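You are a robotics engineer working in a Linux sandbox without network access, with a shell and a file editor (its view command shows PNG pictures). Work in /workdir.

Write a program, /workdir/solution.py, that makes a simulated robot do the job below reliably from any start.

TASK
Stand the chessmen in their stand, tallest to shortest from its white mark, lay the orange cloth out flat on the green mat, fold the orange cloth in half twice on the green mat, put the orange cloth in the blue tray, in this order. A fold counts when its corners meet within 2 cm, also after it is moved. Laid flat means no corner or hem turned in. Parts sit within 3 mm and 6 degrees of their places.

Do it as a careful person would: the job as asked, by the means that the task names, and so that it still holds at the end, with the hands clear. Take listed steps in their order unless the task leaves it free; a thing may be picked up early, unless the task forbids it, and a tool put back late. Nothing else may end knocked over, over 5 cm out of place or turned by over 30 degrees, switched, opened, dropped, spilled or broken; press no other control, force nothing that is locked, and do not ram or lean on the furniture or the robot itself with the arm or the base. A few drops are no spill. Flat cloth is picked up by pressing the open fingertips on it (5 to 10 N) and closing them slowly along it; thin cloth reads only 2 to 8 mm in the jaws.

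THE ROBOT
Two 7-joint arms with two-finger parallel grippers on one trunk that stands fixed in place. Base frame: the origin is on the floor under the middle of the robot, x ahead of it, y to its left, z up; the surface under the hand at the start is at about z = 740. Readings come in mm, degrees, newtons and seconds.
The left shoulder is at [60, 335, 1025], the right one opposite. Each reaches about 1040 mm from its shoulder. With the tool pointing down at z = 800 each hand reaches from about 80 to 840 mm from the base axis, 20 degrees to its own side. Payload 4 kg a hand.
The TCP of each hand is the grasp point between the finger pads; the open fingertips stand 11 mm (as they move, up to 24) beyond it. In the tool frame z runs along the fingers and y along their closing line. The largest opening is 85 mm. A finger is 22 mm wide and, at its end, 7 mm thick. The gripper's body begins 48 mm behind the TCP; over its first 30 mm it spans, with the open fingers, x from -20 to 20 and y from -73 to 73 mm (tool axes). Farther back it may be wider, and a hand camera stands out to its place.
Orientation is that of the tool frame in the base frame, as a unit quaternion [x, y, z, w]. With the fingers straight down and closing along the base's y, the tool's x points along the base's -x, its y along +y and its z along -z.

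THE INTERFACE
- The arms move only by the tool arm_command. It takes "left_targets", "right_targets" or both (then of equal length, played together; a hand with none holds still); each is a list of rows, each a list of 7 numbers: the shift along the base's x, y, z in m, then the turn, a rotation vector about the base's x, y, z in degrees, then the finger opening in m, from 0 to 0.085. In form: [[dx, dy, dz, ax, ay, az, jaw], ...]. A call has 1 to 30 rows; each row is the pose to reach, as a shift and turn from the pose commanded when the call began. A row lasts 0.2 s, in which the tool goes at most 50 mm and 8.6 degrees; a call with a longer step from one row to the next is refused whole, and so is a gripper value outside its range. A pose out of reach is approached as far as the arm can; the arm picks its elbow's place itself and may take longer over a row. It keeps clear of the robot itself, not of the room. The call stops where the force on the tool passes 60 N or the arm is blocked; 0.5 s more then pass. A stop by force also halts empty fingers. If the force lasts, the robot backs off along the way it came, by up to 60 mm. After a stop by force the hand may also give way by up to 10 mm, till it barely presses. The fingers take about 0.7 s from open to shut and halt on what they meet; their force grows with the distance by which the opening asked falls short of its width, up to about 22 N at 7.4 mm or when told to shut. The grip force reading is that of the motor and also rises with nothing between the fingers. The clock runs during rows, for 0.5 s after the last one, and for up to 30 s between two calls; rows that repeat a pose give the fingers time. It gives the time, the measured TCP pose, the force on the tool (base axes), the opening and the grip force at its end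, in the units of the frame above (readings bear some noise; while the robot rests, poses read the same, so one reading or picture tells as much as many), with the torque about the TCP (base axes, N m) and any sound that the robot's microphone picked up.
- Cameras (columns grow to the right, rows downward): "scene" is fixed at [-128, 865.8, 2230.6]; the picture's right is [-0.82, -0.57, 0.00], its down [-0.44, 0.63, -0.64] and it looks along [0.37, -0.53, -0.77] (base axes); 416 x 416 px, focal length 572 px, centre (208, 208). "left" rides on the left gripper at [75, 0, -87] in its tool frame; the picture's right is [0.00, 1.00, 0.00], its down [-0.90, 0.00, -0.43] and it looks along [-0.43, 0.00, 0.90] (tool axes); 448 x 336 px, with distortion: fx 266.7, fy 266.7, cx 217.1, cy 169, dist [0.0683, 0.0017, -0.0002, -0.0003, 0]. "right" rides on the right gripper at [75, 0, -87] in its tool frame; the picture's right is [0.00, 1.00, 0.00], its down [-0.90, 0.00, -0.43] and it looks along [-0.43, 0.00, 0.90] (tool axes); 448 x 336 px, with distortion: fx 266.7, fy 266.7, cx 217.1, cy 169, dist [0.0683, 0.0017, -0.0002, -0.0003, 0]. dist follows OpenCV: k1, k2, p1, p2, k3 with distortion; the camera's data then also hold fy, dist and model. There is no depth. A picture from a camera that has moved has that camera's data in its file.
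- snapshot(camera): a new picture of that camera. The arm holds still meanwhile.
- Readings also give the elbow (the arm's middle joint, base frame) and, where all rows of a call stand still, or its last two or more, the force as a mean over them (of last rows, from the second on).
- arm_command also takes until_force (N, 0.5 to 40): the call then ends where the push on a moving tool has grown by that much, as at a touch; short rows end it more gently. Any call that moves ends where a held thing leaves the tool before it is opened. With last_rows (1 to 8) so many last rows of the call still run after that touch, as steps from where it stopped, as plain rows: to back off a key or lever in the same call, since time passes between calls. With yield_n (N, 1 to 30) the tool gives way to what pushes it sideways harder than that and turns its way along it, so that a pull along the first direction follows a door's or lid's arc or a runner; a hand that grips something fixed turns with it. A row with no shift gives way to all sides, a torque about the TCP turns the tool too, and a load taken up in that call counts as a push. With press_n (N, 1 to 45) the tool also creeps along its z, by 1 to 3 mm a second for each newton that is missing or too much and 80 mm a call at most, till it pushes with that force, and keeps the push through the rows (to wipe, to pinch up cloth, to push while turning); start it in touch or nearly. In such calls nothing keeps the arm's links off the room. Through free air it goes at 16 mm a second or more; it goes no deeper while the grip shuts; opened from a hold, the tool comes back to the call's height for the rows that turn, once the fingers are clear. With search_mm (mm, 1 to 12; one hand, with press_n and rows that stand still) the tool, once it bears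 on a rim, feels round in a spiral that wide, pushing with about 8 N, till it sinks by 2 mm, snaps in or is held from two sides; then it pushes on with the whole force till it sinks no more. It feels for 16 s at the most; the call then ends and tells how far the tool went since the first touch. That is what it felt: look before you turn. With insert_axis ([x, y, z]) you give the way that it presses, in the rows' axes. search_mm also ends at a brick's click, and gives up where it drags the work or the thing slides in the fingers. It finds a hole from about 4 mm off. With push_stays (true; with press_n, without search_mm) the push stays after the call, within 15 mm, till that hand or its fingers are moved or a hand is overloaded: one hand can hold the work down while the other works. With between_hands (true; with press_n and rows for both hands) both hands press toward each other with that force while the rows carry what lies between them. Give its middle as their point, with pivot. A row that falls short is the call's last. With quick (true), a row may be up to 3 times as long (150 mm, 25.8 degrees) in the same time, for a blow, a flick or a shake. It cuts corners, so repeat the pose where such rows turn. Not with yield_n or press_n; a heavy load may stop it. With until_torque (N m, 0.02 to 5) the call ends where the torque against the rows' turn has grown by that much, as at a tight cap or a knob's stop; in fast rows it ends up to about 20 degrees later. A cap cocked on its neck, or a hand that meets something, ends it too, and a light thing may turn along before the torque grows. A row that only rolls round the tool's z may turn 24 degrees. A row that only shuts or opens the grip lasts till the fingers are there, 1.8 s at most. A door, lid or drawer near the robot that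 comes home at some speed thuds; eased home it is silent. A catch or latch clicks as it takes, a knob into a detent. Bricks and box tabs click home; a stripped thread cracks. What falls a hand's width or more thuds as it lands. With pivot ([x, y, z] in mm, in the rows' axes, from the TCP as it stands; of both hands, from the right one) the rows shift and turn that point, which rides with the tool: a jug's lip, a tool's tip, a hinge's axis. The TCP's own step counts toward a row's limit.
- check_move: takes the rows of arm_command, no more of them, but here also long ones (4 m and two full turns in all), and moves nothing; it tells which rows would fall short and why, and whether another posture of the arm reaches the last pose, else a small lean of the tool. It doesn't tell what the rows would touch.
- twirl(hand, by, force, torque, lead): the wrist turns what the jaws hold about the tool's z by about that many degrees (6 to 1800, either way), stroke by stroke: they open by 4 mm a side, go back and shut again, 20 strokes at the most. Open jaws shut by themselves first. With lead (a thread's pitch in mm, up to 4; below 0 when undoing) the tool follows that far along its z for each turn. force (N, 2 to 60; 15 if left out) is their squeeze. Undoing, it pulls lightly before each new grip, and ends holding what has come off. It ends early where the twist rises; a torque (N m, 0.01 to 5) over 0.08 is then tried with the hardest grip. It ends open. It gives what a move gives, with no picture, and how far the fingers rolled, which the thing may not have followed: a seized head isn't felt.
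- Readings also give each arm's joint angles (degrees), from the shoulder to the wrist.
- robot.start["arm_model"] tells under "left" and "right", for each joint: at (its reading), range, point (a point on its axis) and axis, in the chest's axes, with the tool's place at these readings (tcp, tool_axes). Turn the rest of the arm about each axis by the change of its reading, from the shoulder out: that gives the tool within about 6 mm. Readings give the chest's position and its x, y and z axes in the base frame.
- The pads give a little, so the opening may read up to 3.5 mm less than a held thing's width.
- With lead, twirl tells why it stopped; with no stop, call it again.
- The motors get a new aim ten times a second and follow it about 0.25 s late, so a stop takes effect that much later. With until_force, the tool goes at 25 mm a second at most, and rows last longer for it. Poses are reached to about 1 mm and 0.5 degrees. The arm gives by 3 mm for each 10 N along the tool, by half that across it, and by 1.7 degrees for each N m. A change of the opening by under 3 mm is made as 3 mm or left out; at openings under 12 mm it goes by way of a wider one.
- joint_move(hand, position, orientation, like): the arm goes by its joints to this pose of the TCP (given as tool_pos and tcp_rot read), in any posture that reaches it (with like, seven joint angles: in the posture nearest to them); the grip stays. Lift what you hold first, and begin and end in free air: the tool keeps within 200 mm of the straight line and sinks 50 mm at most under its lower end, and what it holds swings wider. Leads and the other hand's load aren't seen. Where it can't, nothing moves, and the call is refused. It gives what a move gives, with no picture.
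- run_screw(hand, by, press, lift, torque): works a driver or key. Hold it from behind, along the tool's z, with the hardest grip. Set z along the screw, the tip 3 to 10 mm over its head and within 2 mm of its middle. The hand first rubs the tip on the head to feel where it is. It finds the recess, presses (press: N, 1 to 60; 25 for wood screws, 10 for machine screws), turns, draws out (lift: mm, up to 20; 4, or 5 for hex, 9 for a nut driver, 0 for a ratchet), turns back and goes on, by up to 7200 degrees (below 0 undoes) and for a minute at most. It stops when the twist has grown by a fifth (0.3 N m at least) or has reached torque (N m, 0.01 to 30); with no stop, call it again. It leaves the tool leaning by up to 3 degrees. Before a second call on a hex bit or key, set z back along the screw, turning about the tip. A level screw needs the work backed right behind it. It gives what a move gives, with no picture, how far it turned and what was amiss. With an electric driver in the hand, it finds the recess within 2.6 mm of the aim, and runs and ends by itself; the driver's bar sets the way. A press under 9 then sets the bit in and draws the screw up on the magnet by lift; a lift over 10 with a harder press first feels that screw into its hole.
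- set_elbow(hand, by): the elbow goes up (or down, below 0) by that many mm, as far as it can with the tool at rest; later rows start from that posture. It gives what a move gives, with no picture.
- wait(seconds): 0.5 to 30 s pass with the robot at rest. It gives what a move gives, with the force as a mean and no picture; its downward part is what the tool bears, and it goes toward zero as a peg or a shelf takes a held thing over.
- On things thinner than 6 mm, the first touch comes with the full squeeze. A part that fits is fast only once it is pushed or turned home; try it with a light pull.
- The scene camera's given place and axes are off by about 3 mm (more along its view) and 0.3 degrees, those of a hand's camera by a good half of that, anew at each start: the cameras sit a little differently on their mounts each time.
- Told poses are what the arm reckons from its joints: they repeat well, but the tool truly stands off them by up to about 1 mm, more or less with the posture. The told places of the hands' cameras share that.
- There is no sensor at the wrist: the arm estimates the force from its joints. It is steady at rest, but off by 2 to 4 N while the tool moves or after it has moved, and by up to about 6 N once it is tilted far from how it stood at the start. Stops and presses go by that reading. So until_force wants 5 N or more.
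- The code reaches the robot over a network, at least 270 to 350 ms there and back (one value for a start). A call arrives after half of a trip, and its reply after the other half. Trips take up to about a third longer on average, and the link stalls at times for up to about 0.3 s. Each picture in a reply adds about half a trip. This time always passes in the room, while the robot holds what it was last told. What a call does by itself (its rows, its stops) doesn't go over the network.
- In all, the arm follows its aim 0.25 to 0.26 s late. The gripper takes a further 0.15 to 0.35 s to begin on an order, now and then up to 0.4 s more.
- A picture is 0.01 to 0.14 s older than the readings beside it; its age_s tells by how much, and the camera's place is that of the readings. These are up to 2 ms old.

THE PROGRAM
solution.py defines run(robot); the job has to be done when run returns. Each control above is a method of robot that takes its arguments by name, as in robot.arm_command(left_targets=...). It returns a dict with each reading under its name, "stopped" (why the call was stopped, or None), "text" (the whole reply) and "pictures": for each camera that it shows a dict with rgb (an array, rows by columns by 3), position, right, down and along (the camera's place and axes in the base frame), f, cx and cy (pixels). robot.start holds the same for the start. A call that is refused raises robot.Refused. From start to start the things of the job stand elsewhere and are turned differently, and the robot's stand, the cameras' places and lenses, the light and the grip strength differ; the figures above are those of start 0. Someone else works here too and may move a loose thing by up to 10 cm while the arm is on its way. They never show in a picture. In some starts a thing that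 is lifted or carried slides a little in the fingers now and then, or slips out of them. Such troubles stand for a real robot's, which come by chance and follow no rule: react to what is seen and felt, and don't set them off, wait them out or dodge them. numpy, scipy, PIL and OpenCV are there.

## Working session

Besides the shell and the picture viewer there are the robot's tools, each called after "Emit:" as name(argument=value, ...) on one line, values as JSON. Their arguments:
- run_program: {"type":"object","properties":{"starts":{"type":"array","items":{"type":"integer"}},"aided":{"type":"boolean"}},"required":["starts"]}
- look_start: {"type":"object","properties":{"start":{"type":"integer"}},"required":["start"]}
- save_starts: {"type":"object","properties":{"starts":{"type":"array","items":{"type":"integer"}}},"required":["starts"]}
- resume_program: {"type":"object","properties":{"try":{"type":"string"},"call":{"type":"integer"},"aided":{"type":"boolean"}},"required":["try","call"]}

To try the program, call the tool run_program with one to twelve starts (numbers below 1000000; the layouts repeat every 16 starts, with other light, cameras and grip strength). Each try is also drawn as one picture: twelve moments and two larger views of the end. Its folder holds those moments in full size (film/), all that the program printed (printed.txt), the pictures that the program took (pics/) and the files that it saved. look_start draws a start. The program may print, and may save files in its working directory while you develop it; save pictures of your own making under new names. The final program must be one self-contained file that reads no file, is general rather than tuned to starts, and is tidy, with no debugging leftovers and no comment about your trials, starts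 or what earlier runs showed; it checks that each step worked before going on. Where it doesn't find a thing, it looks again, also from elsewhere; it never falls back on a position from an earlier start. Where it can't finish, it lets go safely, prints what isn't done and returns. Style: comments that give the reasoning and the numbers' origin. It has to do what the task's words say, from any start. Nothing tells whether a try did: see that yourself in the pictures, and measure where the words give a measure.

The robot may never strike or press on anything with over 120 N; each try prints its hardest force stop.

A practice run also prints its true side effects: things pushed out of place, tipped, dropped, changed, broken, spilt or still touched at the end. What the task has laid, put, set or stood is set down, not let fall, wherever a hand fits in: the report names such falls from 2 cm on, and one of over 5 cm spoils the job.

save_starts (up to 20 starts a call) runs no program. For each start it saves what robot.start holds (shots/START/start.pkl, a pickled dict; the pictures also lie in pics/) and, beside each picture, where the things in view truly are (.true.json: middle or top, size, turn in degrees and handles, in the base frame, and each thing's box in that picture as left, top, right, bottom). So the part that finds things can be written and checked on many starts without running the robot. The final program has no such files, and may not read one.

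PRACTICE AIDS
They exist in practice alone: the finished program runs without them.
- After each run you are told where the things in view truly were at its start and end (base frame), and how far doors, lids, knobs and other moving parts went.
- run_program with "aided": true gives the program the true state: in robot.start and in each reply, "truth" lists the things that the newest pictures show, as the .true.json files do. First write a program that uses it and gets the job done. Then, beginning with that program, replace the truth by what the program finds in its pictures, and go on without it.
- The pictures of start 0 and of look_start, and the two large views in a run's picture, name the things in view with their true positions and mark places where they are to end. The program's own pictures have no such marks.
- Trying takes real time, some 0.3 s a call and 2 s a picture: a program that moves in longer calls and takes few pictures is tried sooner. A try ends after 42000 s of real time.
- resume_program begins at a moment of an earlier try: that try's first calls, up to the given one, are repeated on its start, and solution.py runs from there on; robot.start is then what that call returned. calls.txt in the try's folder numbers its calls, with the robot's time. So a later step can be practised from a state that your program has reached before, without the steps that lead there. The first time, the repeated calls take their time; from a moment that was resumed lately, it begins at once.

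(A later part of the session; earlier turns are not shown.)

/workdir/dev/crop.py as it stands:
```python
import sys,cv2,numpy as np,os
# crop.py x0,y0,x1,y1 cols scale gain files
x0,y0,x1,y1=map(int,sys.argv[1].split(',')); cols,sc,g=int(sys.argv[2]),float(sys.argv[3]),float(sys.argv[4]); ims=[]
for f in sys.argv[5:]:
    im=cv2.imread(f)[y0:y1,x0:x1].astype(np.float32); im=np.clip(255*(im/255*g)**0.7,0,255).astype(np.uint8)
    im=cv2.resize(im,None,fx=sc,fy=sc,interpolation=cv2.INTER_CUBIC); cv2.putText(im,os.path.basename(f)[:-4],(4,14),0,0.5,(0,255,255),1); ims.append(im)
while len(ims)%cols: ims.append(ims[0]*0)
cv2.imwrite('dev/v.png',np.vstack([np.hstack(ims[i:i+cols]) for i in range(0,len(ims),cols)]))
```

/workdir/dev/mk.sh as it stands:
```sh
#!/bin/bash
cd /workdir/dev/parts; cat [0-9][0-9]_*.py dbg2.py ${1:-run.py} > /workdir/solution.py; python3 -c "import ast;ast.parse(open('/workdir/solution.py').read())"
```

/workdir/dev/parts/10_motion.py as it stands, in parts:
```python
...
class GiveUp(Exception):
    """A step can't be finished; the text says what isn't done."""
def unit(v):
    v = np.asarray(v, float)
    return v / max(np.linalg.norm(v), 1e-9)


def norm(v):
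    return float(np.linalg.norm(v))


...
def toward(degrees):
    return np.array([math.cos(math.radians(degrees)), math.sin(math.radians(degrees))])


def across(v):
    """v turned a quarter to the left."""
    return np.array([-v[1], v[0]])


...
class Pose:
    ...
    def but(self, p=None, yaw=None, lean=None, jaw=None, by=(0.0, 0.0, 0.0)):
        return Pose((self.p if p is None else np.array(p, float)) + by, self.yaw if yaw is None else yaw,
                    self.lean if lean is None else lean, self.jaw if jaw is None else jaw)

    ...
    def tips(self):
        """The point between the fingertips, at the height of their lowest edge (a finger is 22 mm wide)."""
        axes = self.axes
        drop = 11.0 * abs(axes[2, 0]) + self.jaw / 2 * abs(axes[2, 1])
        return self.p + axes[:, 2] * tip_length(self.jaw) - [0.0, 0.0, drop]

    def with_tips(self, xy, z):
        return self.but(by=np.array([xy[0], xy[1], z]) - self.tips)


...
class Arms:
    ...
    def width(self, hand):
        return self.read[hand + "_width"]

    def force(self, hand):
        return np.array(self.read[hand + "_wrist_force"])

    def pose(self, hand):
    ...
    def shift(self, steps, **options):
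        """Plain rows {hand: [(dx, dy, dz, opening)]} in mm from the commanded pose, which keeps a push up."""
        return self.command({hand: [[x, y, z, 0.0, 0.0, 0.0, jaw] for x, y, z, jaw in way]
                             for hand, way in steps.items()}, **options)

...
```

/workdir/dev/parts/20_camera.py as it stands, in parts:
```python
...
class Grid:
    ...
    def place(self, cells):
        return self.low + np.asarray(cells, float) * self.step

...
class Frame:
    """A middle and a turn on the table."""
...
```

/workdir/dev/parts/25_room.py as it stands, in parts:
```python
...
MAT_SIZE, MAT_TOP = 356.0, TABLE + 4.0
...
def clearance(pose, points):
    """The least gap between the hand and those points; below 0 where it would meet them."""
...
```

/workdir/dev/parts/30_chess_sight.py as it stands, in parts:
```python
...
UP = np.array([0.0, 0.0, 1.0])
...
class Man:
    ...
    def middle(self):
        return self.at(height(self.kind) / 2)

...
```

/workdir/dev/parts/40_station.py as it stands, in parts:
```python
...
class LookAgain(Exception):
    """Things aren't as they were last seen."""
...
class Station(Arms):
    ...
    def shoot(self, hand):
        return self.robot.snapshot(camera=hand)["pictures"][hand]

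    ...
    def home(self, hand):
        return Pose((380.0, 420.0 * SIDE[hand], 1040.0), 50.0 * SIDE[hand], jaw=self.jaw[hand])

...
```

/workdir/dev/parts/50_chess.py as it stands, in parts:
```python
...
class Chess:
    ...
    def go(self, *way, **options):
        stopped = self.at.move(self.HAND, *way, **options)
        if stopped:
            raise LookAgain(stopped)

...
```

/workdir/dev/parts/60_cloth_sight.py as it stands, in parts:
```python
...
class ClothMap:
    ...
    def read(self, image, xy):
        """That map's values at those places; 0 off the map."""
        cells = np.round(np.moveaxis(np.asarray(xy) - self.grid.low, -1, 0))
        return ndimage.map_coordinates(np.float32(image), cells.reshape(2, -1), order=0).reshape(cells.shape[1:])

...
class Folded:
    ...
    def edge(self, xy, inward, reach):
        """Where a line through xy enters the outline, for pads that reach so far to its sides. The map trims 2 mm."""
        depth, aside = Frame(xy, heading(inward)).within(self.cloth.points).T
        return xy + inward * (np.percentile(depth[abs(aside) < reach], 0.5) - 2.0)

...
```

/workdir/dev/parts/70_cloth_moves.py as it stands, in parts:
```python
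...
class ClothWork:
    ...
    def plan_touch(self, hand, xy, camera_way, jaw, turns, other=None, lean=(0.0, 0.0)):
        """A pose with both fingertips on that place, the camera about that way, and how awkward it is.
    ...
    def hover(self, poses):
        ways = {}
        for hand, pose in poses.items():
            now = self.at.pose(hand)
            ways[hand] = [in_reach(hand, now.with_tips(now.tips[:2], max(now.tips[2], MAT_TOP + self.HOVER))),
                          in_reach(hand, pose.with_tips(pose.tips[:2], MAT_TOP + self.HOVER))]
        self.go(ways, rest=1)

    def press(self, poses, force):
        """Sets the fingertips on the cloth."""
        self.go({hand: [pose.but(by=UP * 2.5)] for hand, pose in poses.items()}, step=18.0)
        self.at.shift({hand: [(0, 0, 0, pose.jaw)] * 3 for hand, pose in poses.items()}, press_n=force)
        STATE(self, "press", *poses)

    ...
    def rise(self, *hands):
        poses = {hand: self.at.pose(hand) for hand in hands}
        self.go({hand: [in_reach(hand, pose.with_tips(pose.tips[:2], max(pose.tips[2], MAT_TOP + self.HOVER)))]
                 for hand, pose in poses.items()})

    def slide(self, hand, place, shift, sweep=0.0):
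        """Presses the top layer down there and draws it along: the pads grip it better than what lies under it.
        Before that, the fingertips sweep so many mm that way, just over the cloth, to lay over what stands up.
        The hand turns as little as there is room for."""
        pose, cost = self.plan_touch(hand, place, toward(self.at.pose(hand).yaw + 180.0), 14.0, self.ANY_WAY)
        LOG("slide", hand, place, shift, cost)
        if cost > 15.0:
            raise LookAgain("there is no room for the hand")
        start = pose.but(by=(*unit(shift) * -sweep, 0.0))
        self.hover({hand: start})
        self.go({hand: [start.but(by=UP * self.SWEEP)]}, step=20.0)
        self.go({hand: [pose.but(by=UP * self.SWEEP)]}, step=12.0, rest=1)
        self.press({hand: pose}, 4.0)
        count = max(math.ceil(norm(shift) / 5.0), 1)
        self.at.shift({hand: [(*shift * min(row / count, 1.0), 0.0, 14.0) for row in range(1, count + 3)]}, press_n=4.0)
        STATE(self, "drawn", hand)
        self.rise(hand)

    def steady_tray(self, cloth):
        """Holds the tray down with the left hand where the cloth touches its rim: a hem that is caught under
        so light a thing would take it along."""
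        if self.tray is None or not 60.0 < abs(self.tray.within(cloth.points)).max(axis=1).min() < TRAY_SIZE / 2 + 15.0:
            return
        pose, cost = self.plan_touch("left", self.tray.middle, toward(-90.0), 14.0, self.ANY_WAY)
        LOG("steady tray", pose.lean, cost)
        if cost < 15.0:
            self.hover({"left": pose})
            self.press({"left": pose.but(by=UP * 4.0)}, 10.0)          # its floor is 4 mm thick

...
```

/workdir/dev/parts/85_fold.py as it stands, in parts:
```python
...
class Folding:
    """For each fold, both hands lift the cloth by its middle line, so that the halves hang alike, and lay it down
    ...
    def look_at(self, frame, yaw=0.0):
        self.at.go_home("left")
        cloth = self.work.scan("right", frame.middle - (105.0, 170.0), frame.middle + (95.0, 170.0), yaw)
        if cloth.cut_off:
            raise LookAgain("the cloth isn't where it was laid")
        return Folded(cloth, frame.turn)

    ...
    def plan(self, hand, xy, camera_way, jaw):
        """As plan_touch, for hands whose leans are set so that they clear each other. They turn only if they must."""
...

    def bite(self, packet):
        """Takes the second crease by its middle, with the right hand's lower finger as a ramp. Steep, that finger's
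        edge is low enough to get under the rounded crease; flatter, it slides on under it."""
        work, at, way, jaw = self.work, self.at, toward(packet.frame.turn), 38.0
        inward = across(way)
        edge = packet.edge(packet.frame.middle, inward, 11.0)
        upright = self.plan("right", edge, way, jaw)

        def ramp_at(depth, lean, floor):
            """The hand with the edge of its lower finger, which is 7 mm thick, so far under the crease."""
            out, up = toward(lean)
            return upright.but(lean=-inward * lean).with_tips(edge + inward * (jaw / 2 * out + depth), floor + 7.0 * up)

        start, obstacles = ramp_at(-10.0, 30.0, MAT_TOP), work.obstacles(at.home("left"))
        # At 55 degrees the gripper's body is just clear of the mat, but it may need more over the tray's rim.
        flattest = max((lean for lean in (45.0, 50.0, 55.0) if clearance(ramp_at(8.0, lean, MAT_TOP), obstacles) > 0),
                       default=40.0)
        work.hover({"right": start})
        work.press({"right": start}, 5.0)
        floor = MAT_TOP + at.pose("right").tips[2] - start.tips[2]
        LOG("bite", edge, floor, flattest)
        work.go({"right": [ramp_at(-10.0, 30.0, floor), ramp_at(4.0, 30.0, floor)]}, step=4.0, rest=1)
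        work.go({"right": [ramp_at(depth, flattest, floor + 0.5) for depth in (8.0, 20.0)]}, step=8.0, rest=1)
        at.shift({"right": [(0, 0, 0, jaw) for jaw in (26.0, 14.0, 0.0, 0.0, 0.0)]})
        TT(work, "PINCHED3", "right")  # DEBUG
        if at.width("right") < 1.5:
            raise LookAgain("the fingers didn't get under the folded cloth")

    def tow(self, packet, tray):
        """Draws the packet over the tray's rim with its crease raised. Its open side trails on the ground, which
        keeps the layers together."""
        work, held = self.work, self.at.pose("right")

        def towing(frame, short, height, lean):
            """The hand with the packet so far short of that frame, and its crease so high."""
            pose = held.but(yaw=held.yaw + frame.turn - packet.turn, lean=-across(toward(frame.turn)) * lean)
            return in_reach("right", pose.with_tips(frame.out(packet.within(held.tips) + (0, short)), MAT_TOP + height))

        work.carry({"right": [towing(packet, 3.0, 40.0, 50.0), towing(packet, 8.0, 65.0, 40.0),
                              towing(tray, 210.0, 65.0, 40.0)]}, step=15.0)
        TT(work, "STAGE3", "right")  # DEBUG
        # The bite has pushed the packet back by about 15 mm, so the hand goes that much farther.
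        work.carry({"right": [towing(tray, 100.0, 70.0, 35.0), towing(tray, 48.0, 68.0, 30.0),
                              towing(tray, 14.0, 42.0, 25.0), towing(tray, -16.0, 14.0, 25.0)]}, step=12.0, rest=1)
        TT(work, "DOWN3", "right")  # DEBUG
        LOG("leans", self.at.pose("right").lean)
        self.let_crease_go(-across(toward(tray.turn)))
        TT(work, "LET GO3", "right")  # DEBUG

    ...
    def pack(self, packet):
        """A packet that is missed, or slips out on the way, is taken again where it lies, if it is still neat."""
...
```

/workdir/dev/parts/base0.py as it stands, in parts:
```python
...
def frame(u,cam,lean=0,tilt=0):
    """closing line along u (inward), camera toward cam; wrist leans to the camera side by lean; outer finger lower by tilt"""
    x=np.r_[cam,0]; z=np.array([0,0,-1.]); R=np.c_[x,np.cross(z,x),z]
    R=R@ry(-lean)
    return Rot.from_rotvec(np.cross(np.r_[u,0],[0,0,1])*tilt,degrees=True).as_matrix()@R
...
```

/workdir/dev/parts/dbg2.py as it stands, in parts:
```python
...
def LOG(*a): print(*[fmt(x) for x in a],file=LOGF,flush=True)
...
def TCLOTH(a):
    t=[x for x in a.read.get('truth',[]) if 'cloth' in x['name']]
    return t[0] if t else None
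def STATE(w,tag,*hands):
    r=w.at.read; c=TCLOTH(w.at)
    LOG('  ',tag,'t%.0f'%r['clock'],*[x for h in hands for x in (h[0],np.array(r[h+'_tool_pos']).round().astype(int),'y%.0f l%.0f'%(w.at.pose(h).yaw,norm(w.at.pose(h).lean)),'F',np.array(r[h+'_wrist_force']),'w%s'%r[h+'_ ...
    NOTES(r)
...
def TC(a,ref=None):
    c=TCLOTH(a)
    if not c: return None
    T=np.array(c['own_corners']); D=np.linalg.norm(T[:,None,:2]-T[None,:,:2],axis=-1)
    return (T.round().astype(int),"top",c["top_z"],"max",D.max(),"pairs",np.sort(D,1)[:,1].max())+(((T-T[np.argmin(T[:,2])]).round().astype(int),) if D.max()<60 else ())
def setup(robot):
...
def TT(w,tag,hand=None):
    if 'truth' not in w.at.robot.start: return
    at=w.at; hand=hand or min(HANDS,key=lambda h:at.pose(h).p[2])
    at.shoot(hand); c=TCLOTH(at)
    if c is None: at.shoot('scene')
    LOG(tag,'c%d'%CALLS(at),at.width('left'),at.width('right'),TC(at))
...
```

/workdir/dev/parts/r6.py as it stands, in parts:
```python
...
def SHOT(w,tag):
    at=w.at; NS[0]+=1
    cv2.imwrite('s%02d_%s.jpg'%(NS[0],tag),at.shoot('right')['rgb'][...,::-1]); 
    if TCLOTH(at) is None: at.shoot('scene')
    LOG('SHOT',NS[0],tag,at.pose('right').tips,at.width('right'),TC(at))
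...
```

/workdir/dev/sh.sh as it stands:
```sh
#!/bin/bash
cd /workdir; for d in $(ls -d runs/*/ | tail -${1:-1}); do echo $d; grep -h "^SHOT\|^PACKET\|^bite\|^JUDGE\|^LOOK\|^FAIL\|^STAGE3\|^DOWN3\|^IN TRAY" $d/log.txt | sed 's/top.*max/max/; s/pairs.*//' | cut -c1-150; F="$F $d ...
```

```bash
cd /workdir && cat > dev/parts/e.py <<'EOF'
NS=[0]
def SHOT(w,tag):
    at=w.at; NS[0]+=1
    cv2.imwrite('s%02d_%s.jpg'%(NS[0],tag),at.shoot('right')['rgb'][...,::-1]); 
    if TCLOTH(at) is None: at.shoot('scene')
    LOG('SHOT',NS[0],tag,at.pose('right').tips,at.force('right')[2],at.width('right'),TC(at))
def bite2(self,packet):
    work, at, way, jaw = self.work, self.at, toward(packet.frame.turn), JAW
    inward = across(way); edge = packet.edge(packet.frame.middle, inward, 11.0)
    upright = self.plan("right", edge, way, jaw)
    def ramp_at(depth, lean, floor, jaw=jaw):
        out, up = toward(lean)
        return upright.but(lean=-inward * lean, jaw=jaw).with_tips(edge + inward * (jaw / 2 * out + depth), floor + 7.0 * up)
    start=ramp_at(-10,L0,MAT_TOP)
    work.hover({"right": start}); work.press({"right": start}, 5.0)
    floor = MAT_TOP + at.pose("right").tips[2] - start.tips[2]
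    LOG('bite',edge,floor); SHOT(work,'set')
    work.go({"right":[ramp_at(4,L0,floor)]},step=3.0,rest=1,press_n=4.0); SHOT(work,'pushed')
    work.go({"right":[ramp_at(9,30,floor+0.5)]},step=3.0,rest=1); SHOT(work,'30')
    work.go({"right":[ramp_at(12,50,floor+1.2),ramp_at(24,50,floor+1.2)]},step=6.0,rest=1); SHOT(work,'50')
    work.go({"right":[ramp_at(24,50,floor+3,jaw=38.0)]},step=3.0,rest=2)
    at.shift({"right": [(0, 0, 0, jaw) for jaw in (26.0, 14.0, 0.0, 0.0, 0.0)]})
    SHOT(work,'shut')
    if at.width('right')<1.5: raise GiveUp('miss')
JAW=60.0; L0=12.0
def run(robot):
    at,w=setup(robot); f=Folding(w); Folding.bite=bite2; Folding.GAP=60
    T=np.array(TCLOTH(at)['centre'][:2]); packet=f.look_at(Frame(T,0.0)); TT(w,'PACKET','right')
    try: f.pack(packet)
    except Exception as why: LOG('FAILED',why)
EOF
bash dev/mk.sh e.py; ls runs | tail -5
```

```text
130_start171
131_start165
132_start168
133_start165
134_start165
```

Emit:
resume_program(try="130_start165", call=316, aided=true)

```text
start 165: the program ran to its end; ended at 747 s after 43 calls; force stops 0; side effects: none; picture: runs/135_start165/film.png
truly, at the start (base frame, mm): walnut display stand middle [575.0, 412.0, 750.0], turned 126.0 degrees; brass king middle [404.0, 340.0, 780.0], turned -64.0 degrees; brass queen middle [375.0, 219.0, 775.0], turned -119.0 degrees; brass bishop middle [447.0, 363.0, 770.0], turned 130.0 degrees; brass rook middle [355.0, 346.0, 765.0], turned -19.0 degrees; brass pawn middle [415.0, 408.0, 761.0], turned -140.0 degrees; brass pawn middle [352.0, 430.0, 761.0], turned 103.0 degrees; orange cloth middle [680.0, -332.0, 759.0], its own corners [[620.0, -261.0, 742.0], [585.0, -353.0, 752.0], [784.0, -364.0, 741.0], [721.0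, -239.0, 741.0]], 33% lying open; green mat top [512.0, 20.0, 744.0], turned 90.0 degrees; blue tray top [443.0, -307.0, 744.0], turned 103.0 degrees; chessmen leaflet middle [786.0, 320.0, 873.0], turned -90.0 degrees; blue tray middle [443.0, -307.0, 752.0], turned -77.0 degrees
truly, at the end (base frame, mm): walnut display stand middle [574.0, 413.0, 750.0], turned 126.0 degrees; brass king middle [635.0, 328.0, 792.0], turned 26.0 degrees; brass queen middle [611.0, 362.0, 787.0], turned -76.0 degrees; brass bishop middle [587.0, 396.0, 782.0], turned 178.0 degrees; brass rook middle [562.0, 430.0, 777.0], turned 29.0 degrees; brass pawn middle [513.0, 499.0, 773.0], turned -92.0 degrees; brass pawn middle [537.0, 464.0, 773.0], turned 150.0 degrees; orange cloth middle [447.0, -304.0, 748.0], its own corners [[374.0, -226.0, 748.0], [367.0, -261.0, 748.0], [365.0, -265.0, 748.0], [377.0, -226.0, 745.0]], 28% lying open; green mat top [512.0, 20.0, 744.0], turned 90.0 degrees; blue tray top [443.0, -307.0, 744.0], turned 103.0 degrees; blue tray middle [443.0, -307.0, 752.0], turned -77.0 degrees
```

```bash
cd /workdir; bash dev/sh.sh 1 5
```

```text
runs/135_start165/
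PACKET c680 21.60 85.20 [[[371 54 747] [380 58 748] [378 55 749] [374 53 745]] max 9.85 
bite [441.9 -96.2] 744.50
SHOT 1 set [442.9 -76.5 746. ] 2.40 60.50 [[[371 54 747] [380 58 748] [378 55 749] [374 53 745]] max 9.85 
SHOT 2 pushed [443.9 -63. 744.6] 4.30 60.70 [[[371 54 747] [380 58 748] [378 55 749] [374 53 745]] max 9.85 
SHOT 3 30 [443.1 -59.3 746.3] 1.20 60.50 [[[371 54 747] [380 59 748] [378 55 749] [374 53 745]] max 10.30 
SHOT 4 50 [444.5 -53.1 750.8] 0.00 60.50 [[[371 57 747] [380 61 748] [378 58 749] [374 56 745]] max 9.85 
SHOT 5 shut [443.7 -58.8 766.2] 0.60 6.50 [[[371 57 747] [379 59 748] [377 57 749] [374 56 745]] max 8.25 
STAGE3 c716 21.60 6.50 [[[343 -25 748] [335 -51 747] [331 -53 749] [345 -27 745]] max 30.46 
DOWN3 c723 21.60 4.10 [[[374 -226 748] [367 -261 748] [365 -264 748] [377 -226 745]] max 39.85 
JUDGE [40.69] [156.9 165.5] 4.80 [[[374 -226 748] [367 -261 748] [365 -265 748] [377 -226 745]] max 40.80 
JUDGE [39.61] [156.8 164.9] 2.34 [[[374 -226 748] [367 -261 748] [365 -265 748] [377 -226 745]] max 40.80 
FAILED the cloth doesn't lie neatly folded
```

View /workdir/dev/v.png

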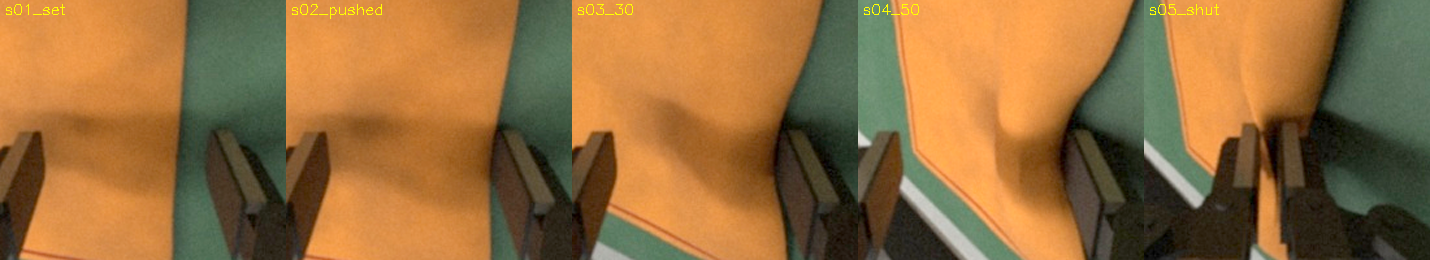

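```bash
cd /workdir && for d in runs/131_start165 runs/132_start168 runs/133_start165; do echo $d; grep -h "^SHOT\|^PACKET\|^bite\|^JUDGE\|^LOOK\|^FAIL\|^STAGE3\|^DOWN3\|^IN TRAY" $d/log.txt | sed 's/top.*max/max/; s/pairs.*//' | cut -c1-150; done; for d in runs/130_*; do echo -n "$d: "; grep -h "^JUDGE\|^bite" $d/log.txt | sed 's/None//' | awk '/^JUDGE/{printf "J%s%s ",$2,($3~/\]/ && $2!~/\]/)?","$3:""; next} {printf "bite(%s,%s) ",$4,$5}'; echo; done
```

```text
runs/131_start165
PACKET c681 21.60 85.20 [[[371 54 747] [380 58 748] [378 55 749] [374 53 745]] max 9.85 
SHOT 1 go [442.7 -89.6 749.6] 37.90 [[[371 54 747] [380 58 748] [378 55 749] [374 53 745]] max 9.85 
bite [442. -96.] 744.62 50.00
SHOT 2 go [442.4 -76. 748.4] 37.90 [[[371 54 747] [380 58 748] [378 55 749] [374 53 745]] max 9.85 
SHOT 3 go [443.2 -64.1 750.4] 37.90 [[[371 55 747] [380 59 748] [378 56 749] [375 54 745]] max 9.85 
LOOK AGAIN the fingers didn't get under the folded cloth
JUDGE [9.12] [153.6 151.5] -2.97 [[[371 55 747] [380 59 748] [376 51 750] [375 54 745]] max 9.85 
IN TRAY [-21. 191.3] [156.5 370.7] -15.77
SHOT 4 go [441.2 -87.9 749.9] 38.40 [[[371 55 747] [380 59 748] [376 51 750] [375 54 745]] max 9.85 
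bite [441. -94.2] 743.42 55.00
SHOT 5 go [442.6 -73.6 746.8] 38.40 [[[371 55 747] [380 59 748] [376 51 750] [375 54 745]] max 9.85 
SHOT 6 go [442.5 -64. 749.6] 38.40 [[[371 56 747] [380 60 748] [376 52 750] [375 55 745]] max 9.85 
SHOT 7 bitten [442.2 -63. 765.2] 2.40 [[[370 59 747] [379 62 748] [376 55 750] [373 59 745]] max 9.49 
SHOT 8 carry [442.4 -60.1 782.4] 1.90 [[[371 59 747] [380 62 748] [376 55 750] [374 59 745]] max 9.49 
SHOT 9 carry [442.6 -54.3 809.5] 1.90 [[[371 53 747] [381 54 748] [377 48 750] [374 53 745]] max 10.05 
SHOT 10 carry [405.5 -145.4 808.7] 1.90 [[[324 -47 747] [332 -48 749] [328 -54 750] [327 -47 745]] max 8.06 
STAGE3 c766 21.60 1.90 [[[324 -47 747] [332 -48 749] [328 -54 750] [327 -47 745]] max 8.06 
SHOT 11 carry [430.8 -252.9 813.9] 1.90 [[[339 -159 746] [347 -161 748] [343 -167 748] [341 -157 745]] max 10.20 
SHOT 12 carry [442.5 -303. 811.6] 1.90 [[[350 -231 761] [358 -232 762] [355 -234 762] [352 -229 762]] max 8.06 
SHOT 13 carry [450. -336.2 785.8] 1.90 [[[353 -235 751] [362 -236 752] [360 -240 752] [355 -229 748]] max 12.08 
SHOT 14 carry [456.9 -365.4 758.7] 2.90 [[[357 -257 747] [368 -263 749] [365 -266 749] [361 -230 749]] max 36.22 
DOWN3 c777 21.60 2.90 [[[357 -257 747] [368 -263 749] [365 -266 749] [361 -231 749]] max 35.23 
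JUDGE [39.25] [156.3 163.9] 12.36 [[[357 -257 747] [368 -263 749] [365 -266 749] [361 -231 749]] max 35.23 
JUDGE [37.79] [152.9 163.6] 12.76 [[[357 -257 747] [368 -263 749] [365 -266 749] [361 -231 749]] max 35.23 
FAILED the cloth doesn't lie neatly folded
runs/132_start168
PACKET c889 22.40 85.30 [[[376 59 747] [378 58 746] [375 54 745] [385 47 768]] max 15.00 
SHOT 1 go [441. -89.9 750.1] 38.00 [[[376 59 747] [378 58 746] [375 54 745] [385 47 768]] max 15.00 
bite [440.7 -96.6] 744.52 55.00
SHOT 2 go [442.2 -76.5 748.5] 38.00 [[[376 59 747] [378 58 746] [375 54 745] [385 47 768]] max 15.00 
SHOT 3 go [442.4 -66.2 751.1] 38.00 [[[376 59 747] [378 58 746] [375 54 745] [385 48 768]] max 14.21 
SHOT 4 bitten [442.5 -65.3 765.9] 3.10 [[[376 61 747] [378 59 746] [375 54 745] [385 50 768]] max 14.21 
SHOT 5 carry [443.5 -62.2 783.8] 3.10 [[[376 61 747] [378 59 746] [375 54 745] [384 50 767]] max 13.60 
SHOT 6 carry [441.8 -57.3 809.1] 2.90 [[[376 61 747] [378 58 746] [375 54 745] [384 51 767]] max 12.81 
SHOT 7 carry [416.2 -166.1 808.4] 2.90 [[[345 -51 747] [347 -54 746] [344 -58 745] [353 -60 766]] max 12.04 
STAGE3 c919 22.40 2.90 [[[345 -51 747] [347 -54 746] [344 -58 745] [353 -60 766]] max 12.04 
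SHOT 8 carry [430.7 -273.7 813.5] 2.90 [[[348 -167 743] [350 -170 741] [348 -176 741] [356 -171 759]] max 9.43 
SHOT 9 carry [437.8 -326.8 812.6] 2.90 [[[357 -240 769] [358 -244 764] [355 -244 753] [369 -253 783]] max 17.69 
SHOT 10 carry [442.3 -358.4 786.1] 2.90 [[[357 -244 758] [359 -244 749] [357 -250 747] [368 -252 775]] max 13.60 
SHOT 11 carry [445.9 -389.3 758.6] 3.10 [[[360 -259 747] [361 -262 746] [360 -267 745] [369 -266 769]] max 11.40 
DOWN3 c930 22.40 3.10 [[[360 -259 747] [361 -262 746] [360 -267 745] [369 -266 769]] max 11.40 
JUDGE [12.56] [147.9 152.1] 6.44 [[[359 -259 747] [361 -262 746] [360 -267 745] [369 -266 768]] max 12.21 
IN TRAY [-73.7 -73.6] [76.2 79.8] -1.16
runs/133_start165
PACKET c681 21.60 85.20 [[[371 54 747] [380 58 748] [378 55 749] [374 53 745]] max 9.85 
bite zig30-55 [441.9 -96.3] 743.43
SHOT 1 zig30-55_in [443.3 -65.4 750.2] 37.90 [[[372 58 747] [381 62 748] [379 59 749] [375 57 745]] max 9.85 
SHOT 2 zig30-55_shut [443.5 -64.5 764.8] 0.00 [[[372 58 747] [381 62 748] [379 60 749] [375 57 745]] max 9.85 
PACKET c714 21.60 85.20 [[[372 58 747] [381 62 748] [378 58 750] [375 57 745]] max 9.85 
bite slice30-55 [440.3 -91. ] 744.19
SHOT 3 slice30-55_in [442.3 -59.9 750.9] 38.40 [[[371 62 747] [379 66 748] [377 63 749] [374 61 745]] max 8.94 
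SHOT 4 slice30-55_shut [442.7 -58.9 765.7] 0.00 [[[371 62 747] [379 67 748] [377 64 749] [374 62 745]] max 9.43 
PACKET c749 21.60 85.20 [[[371 62 747] [379 66 748] [377 64 749] [374 62 745]] max 8.94 
bite zig55 [447.5 -82. ] 743.63
SHOT 5 zig55_in [447.4 -50.8 749.9] 37.90 [[[369 62 747] [377 66 748] [376 63 749] [373 62 745]] max 8.94 
SHOT 6 zig55_shut [447.3 -49.9 764.8] 2.90 [[[368 64 747] [377 69 748] [375 64 749] [371 63 745]] max 10.30 
PACKET c785 21.60 85.20 [[[365 56 747] [373 61 748] [369 50 750] [367 53 745]] max 11.70 
bite zig45 [458.8 -83.5] 742.98
SHOT 7 zig45_in [455. -50.3 748. ] 37.90 [[[365 56 747] [373 61 748] [369 50 750] [367 53 745]] max 11.70 
SHOT 8 zig45_shut [455.2 -49.5 760.6] 3.10 [[[365 55 747] [375 60 748] [371 47 750] [367 52 745]] max 13.60 
PACKET c818 21.60 85.20 [[[364 42 747] [376 47 748] [371 33 750] [367 39 745]] max 14.87 
bite zig20-55 [467.4 -91.1] 743.04
SHOT 9 zig20-55_in [461.5 -61.2 749.2] 37.90 [[[364 42 747] [376 47 748] [371 33 750] [367 39 745]] max 14.87 
SHOT 10 zig20-55_shut [462.1 -59.6 762.9] 3.10 [[[364 43 747] [377 47 748] [372 33 750] [367 39 745]] max 14.87 
PACKET c853 21.60 85.20 [[[366 33 747] [380 38 748] [375 23 750] [369 30 745]] max 15.81 
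bite old [470.7 -102.4] 742.74
SHOT 11 old_in [467.6 -73.6 749.2] 38.40 [[[366 33 747] [380 38 748] [375 23 750] [369 30 745]] max 15.81 
SHOT 12 old_shut [466.1 -70.5 762.5] 3.10 [[[364 35 747] [377 40 748] [372 26 750] [366 32 745]] max 14.87 
runs/130_start160: J[3.93,1.99] J[5.75] bite(743.55,55.00) J[6.45] 
runs/130_start161: J[3.85,3.48] J[4.06] bite(744.60,55.00) J[3.80] 
runs/130_start162: J[3.09,3.40] J[11.58] bite(743.46,55.00) J[5.68] 
runs/130_start163: J[3.90,3.33] J[6.33] bite(744.83,45.00) J[27.60] J[26.73] J[3.01,3.72] J[11.85] bite(],743.91) J[7.29] 
runs/130_start164: J[4.96,2.73] J[5.87] bite(744.54,55.00) J[3.67] 
runs/130_start165: J[3.35,2.73] J[8.79] bite(742.72,50.00) J[40.84] J[40.60] J[4.16,3.68] J[7.98] bite(742.84,45.00) J[39.25] J[37.79] J[5.25,2.82] J[8.53] bite(],742.75) J[15.06] 
runs/130_start166: J[4.03,6.22] J[21.89] J[25.30] 
runs/130_start167: J[3.58,2.95] J[5.40] bite(744.12,55.00) J[3.43] 
runs/130_start168: J[7.49,1.88] J[13.83] bite(745.21,55.00) J[34.16] J[37.18] J[3.86,2.84] J[28.85] J[25.07] J[3.45,3.39] 
runs/130_start169: J[2.97,2.13] J[7.74] bite(],744.93) J[6.49] 
runs/130_start170: 
runs/130_start171: J[3.61,2.72] J[5.92] bite(743.34,55.00) J[21.32] J[23.42] J[3.19,3.14] J[3.44] bite(743.43,55.00) J[1.98] 
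```

```bash
cd /workdir && python3 - <<'EOF'
s=open('dev/parts/e.py').read()
a=s.index("    start=ramp_at(-10,L0"); b=s.index("    at.shift({\"right\": [(0, 0, 0, jaw) for jaw in (26.0")
s=s[:a]+'''    start=ramp_at(-5,L0,MAT_TOP)
    work.hover({"right": start}); work.press({"right": start.but(by=UP*2)}, 5.0)
    floor = MAT_TOP + at.pose("right").tips[2] - start.tips[2]
    LOG('bite',edge,floor); SHOT(work,'set')
    work.go({"right":[ramp_at(5,L0,floor)]},step=3.0,rest=1,press_n=4.0); SHOT(work,'pushed')
    work.go({"right":[ramp_at(9,30,MAT_TOP-0.5)]},step=3.0,rest=1); SHOT(work,'30')
    work.go({"right":[ramp_at(12,50,MAT_TOP),ramp_at(24,50,MAT_TOP)]},step=6.0,rest=1); SHOT(work,'50')
'''+s[b:]
s=s.replace("JAW=60.0; L0=12.0","JAW=38.0; L0=7.0")
open('dev/parts/e.py','w').write(s)
EOF
bash dev/mk.sh e.py
```

```text
(no output)
```

Emit:
resume_program(try="130_start165", call=316, aided=true)

```text
start 165: the program ran to its end; ended at 744 s after 42 calls; force stops 0; side effects: none; picture: runs/136_start165/film.png
truly, at the start (base frame, mm): walnut display stand middle [575.0, 412.0, 750.0], turned 126.0 degrees; brass king middle [404.0, 340.0, 780.0], turned -64.0 degrees; brass queen middle [375.0, 219.0, 775.0], turned -119.0 degrees; brass bishop middle [447.0, 363.0, 770.0], turned 130.0 degrees; brass rook middle [355.0, 346.0, 765.0], turned -19.0 degrees; brass pawn middle [415.0, 408.0, 761.0], turned -140.0 degrees; brass pawn middle [352.0, 430.0, 761.0], turned 103.0 degrees; orange cloth middle [680.0, -332.0, 759.0], its own corners [[620.0, -261.0, 742.0], [585.0, -353.0, 752.0], [784.0, -364.0, 741.0], [721.0, -239.0, 741.0]], 33% lying open; green mat top [512.0, 20.0, 744.0], turned 90.0 degrees; blue tray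 top [443.0, -307.0, 744.0], turned 103.0 degrees; chessmen leaflet middle [786.0, 320.0, 873.0], turned -90.0 degrees; blue tray middle [443.0, -307.0, 752.0], turned -77.0 degrees
truly, at the end (base frame, mm): walnut display stand middle [574.0, 413.0, 750.0], turned 126.0 degrees; brass king middle [635.0, 328.0, 792.0], turned 26.0 degrees; brass queen middle [611.0, 362.0, 787.0], turned -76.0 degrees; brass bishop middle [587.0, 396.0, 782.0], turned 178.0 degrees; brass rook middle [562.0, 430.0, 777.0], turned 29.0 degrees; brass pawn middle [513.0, 499.0, 773.0], turned -92.0 degrees; brass pawn middle [537.0, 464.0, 773.0], turned 150.0 degrees; orange cloth middle [442.0, -299.0, 748.0], its own corners [[355.0, -237.0, 749.0], [361.0, -264.0, 749.0], [360.0, -267.0, 749.0], [358.0, -236.0, 745.0]], 28% lying open; green mat top [512.0, 20.0, 744.0], turned 90.0 degrees; blue tray top [443.0, -307.0, 744.0], turned 103.0 degrees; blue tray middle [443.0, -307.0, 752.0], turned -77.0 degrees
```

```bash
cd /workdir && bash dev/sh.sh 1 5
```

```text
runs/136_start165/
PACKET c681 21.60 85.20 [[[371 54 747] [380 58 748] [378 55 749] [374 53 745]] max 9.85 
bite [441.9 -96.3] 745.92
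SHOT 1 set [442. -82. 746.8] 1.40 37.90 [[[371 54 747] [380 58 748] [378 55 749] [374 53 745]] max 9.85 
SHOT 2 pushed [443.5 -73.9 744.3] 4.40 38.40 [[[371 54 747] [380 58 748] [378 55 749] [374 53 745]] max 9.85 
SHOT 3 30 [443.4 -69.3 746.3] 2.20 37.90 [[[371 54 747] [380 59 748] [378 55 749] [374 53 745]] max 10.30 
SHOT 4 50 [442. -60.4 748.8] 0.80 37.90 [[[371 59 747] [380 63 748] [378 60 749] [374 58 745]] max 9.85 
SHOT 5 shut [442. -59.6 762.4] 1.30 3.10 [[[370 58 747] [377 58 748] [374 54 749] [374 59 745]] max 7.00 
STAGE3 c711 21.60 3.10 [[[326 -32 748] [328 -55 748] [324 -59 749] [329 -31 745]] max 28.44 
DOWN3 c718 21.60 3.60 [[[356 -236 749] [362 -263 748] [360 -267 749] [358 -235 745]] max 32.06 
JUDGE [32.73] [147.6 162.5] 15.26 [[[355 -237 749] [361 -264 749] [360 -267 749] [358 -236 745]] max 31.06 
JUDGE [32.76] [150.2 162.4] 15.26 [[[355 -237 749] [361 -264 749] [360 -267 749] [358 -236 745]] max 31.06 
FAILED the cloth doesn't lie neatly folded
```

View /workdir/dev/v.png

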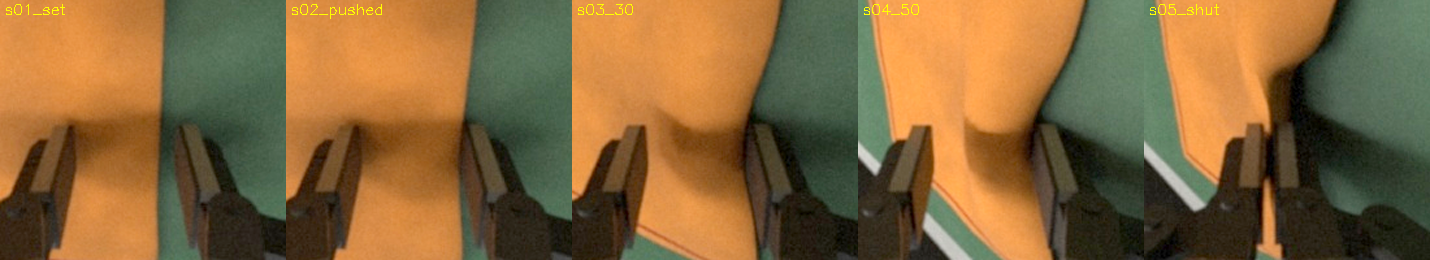

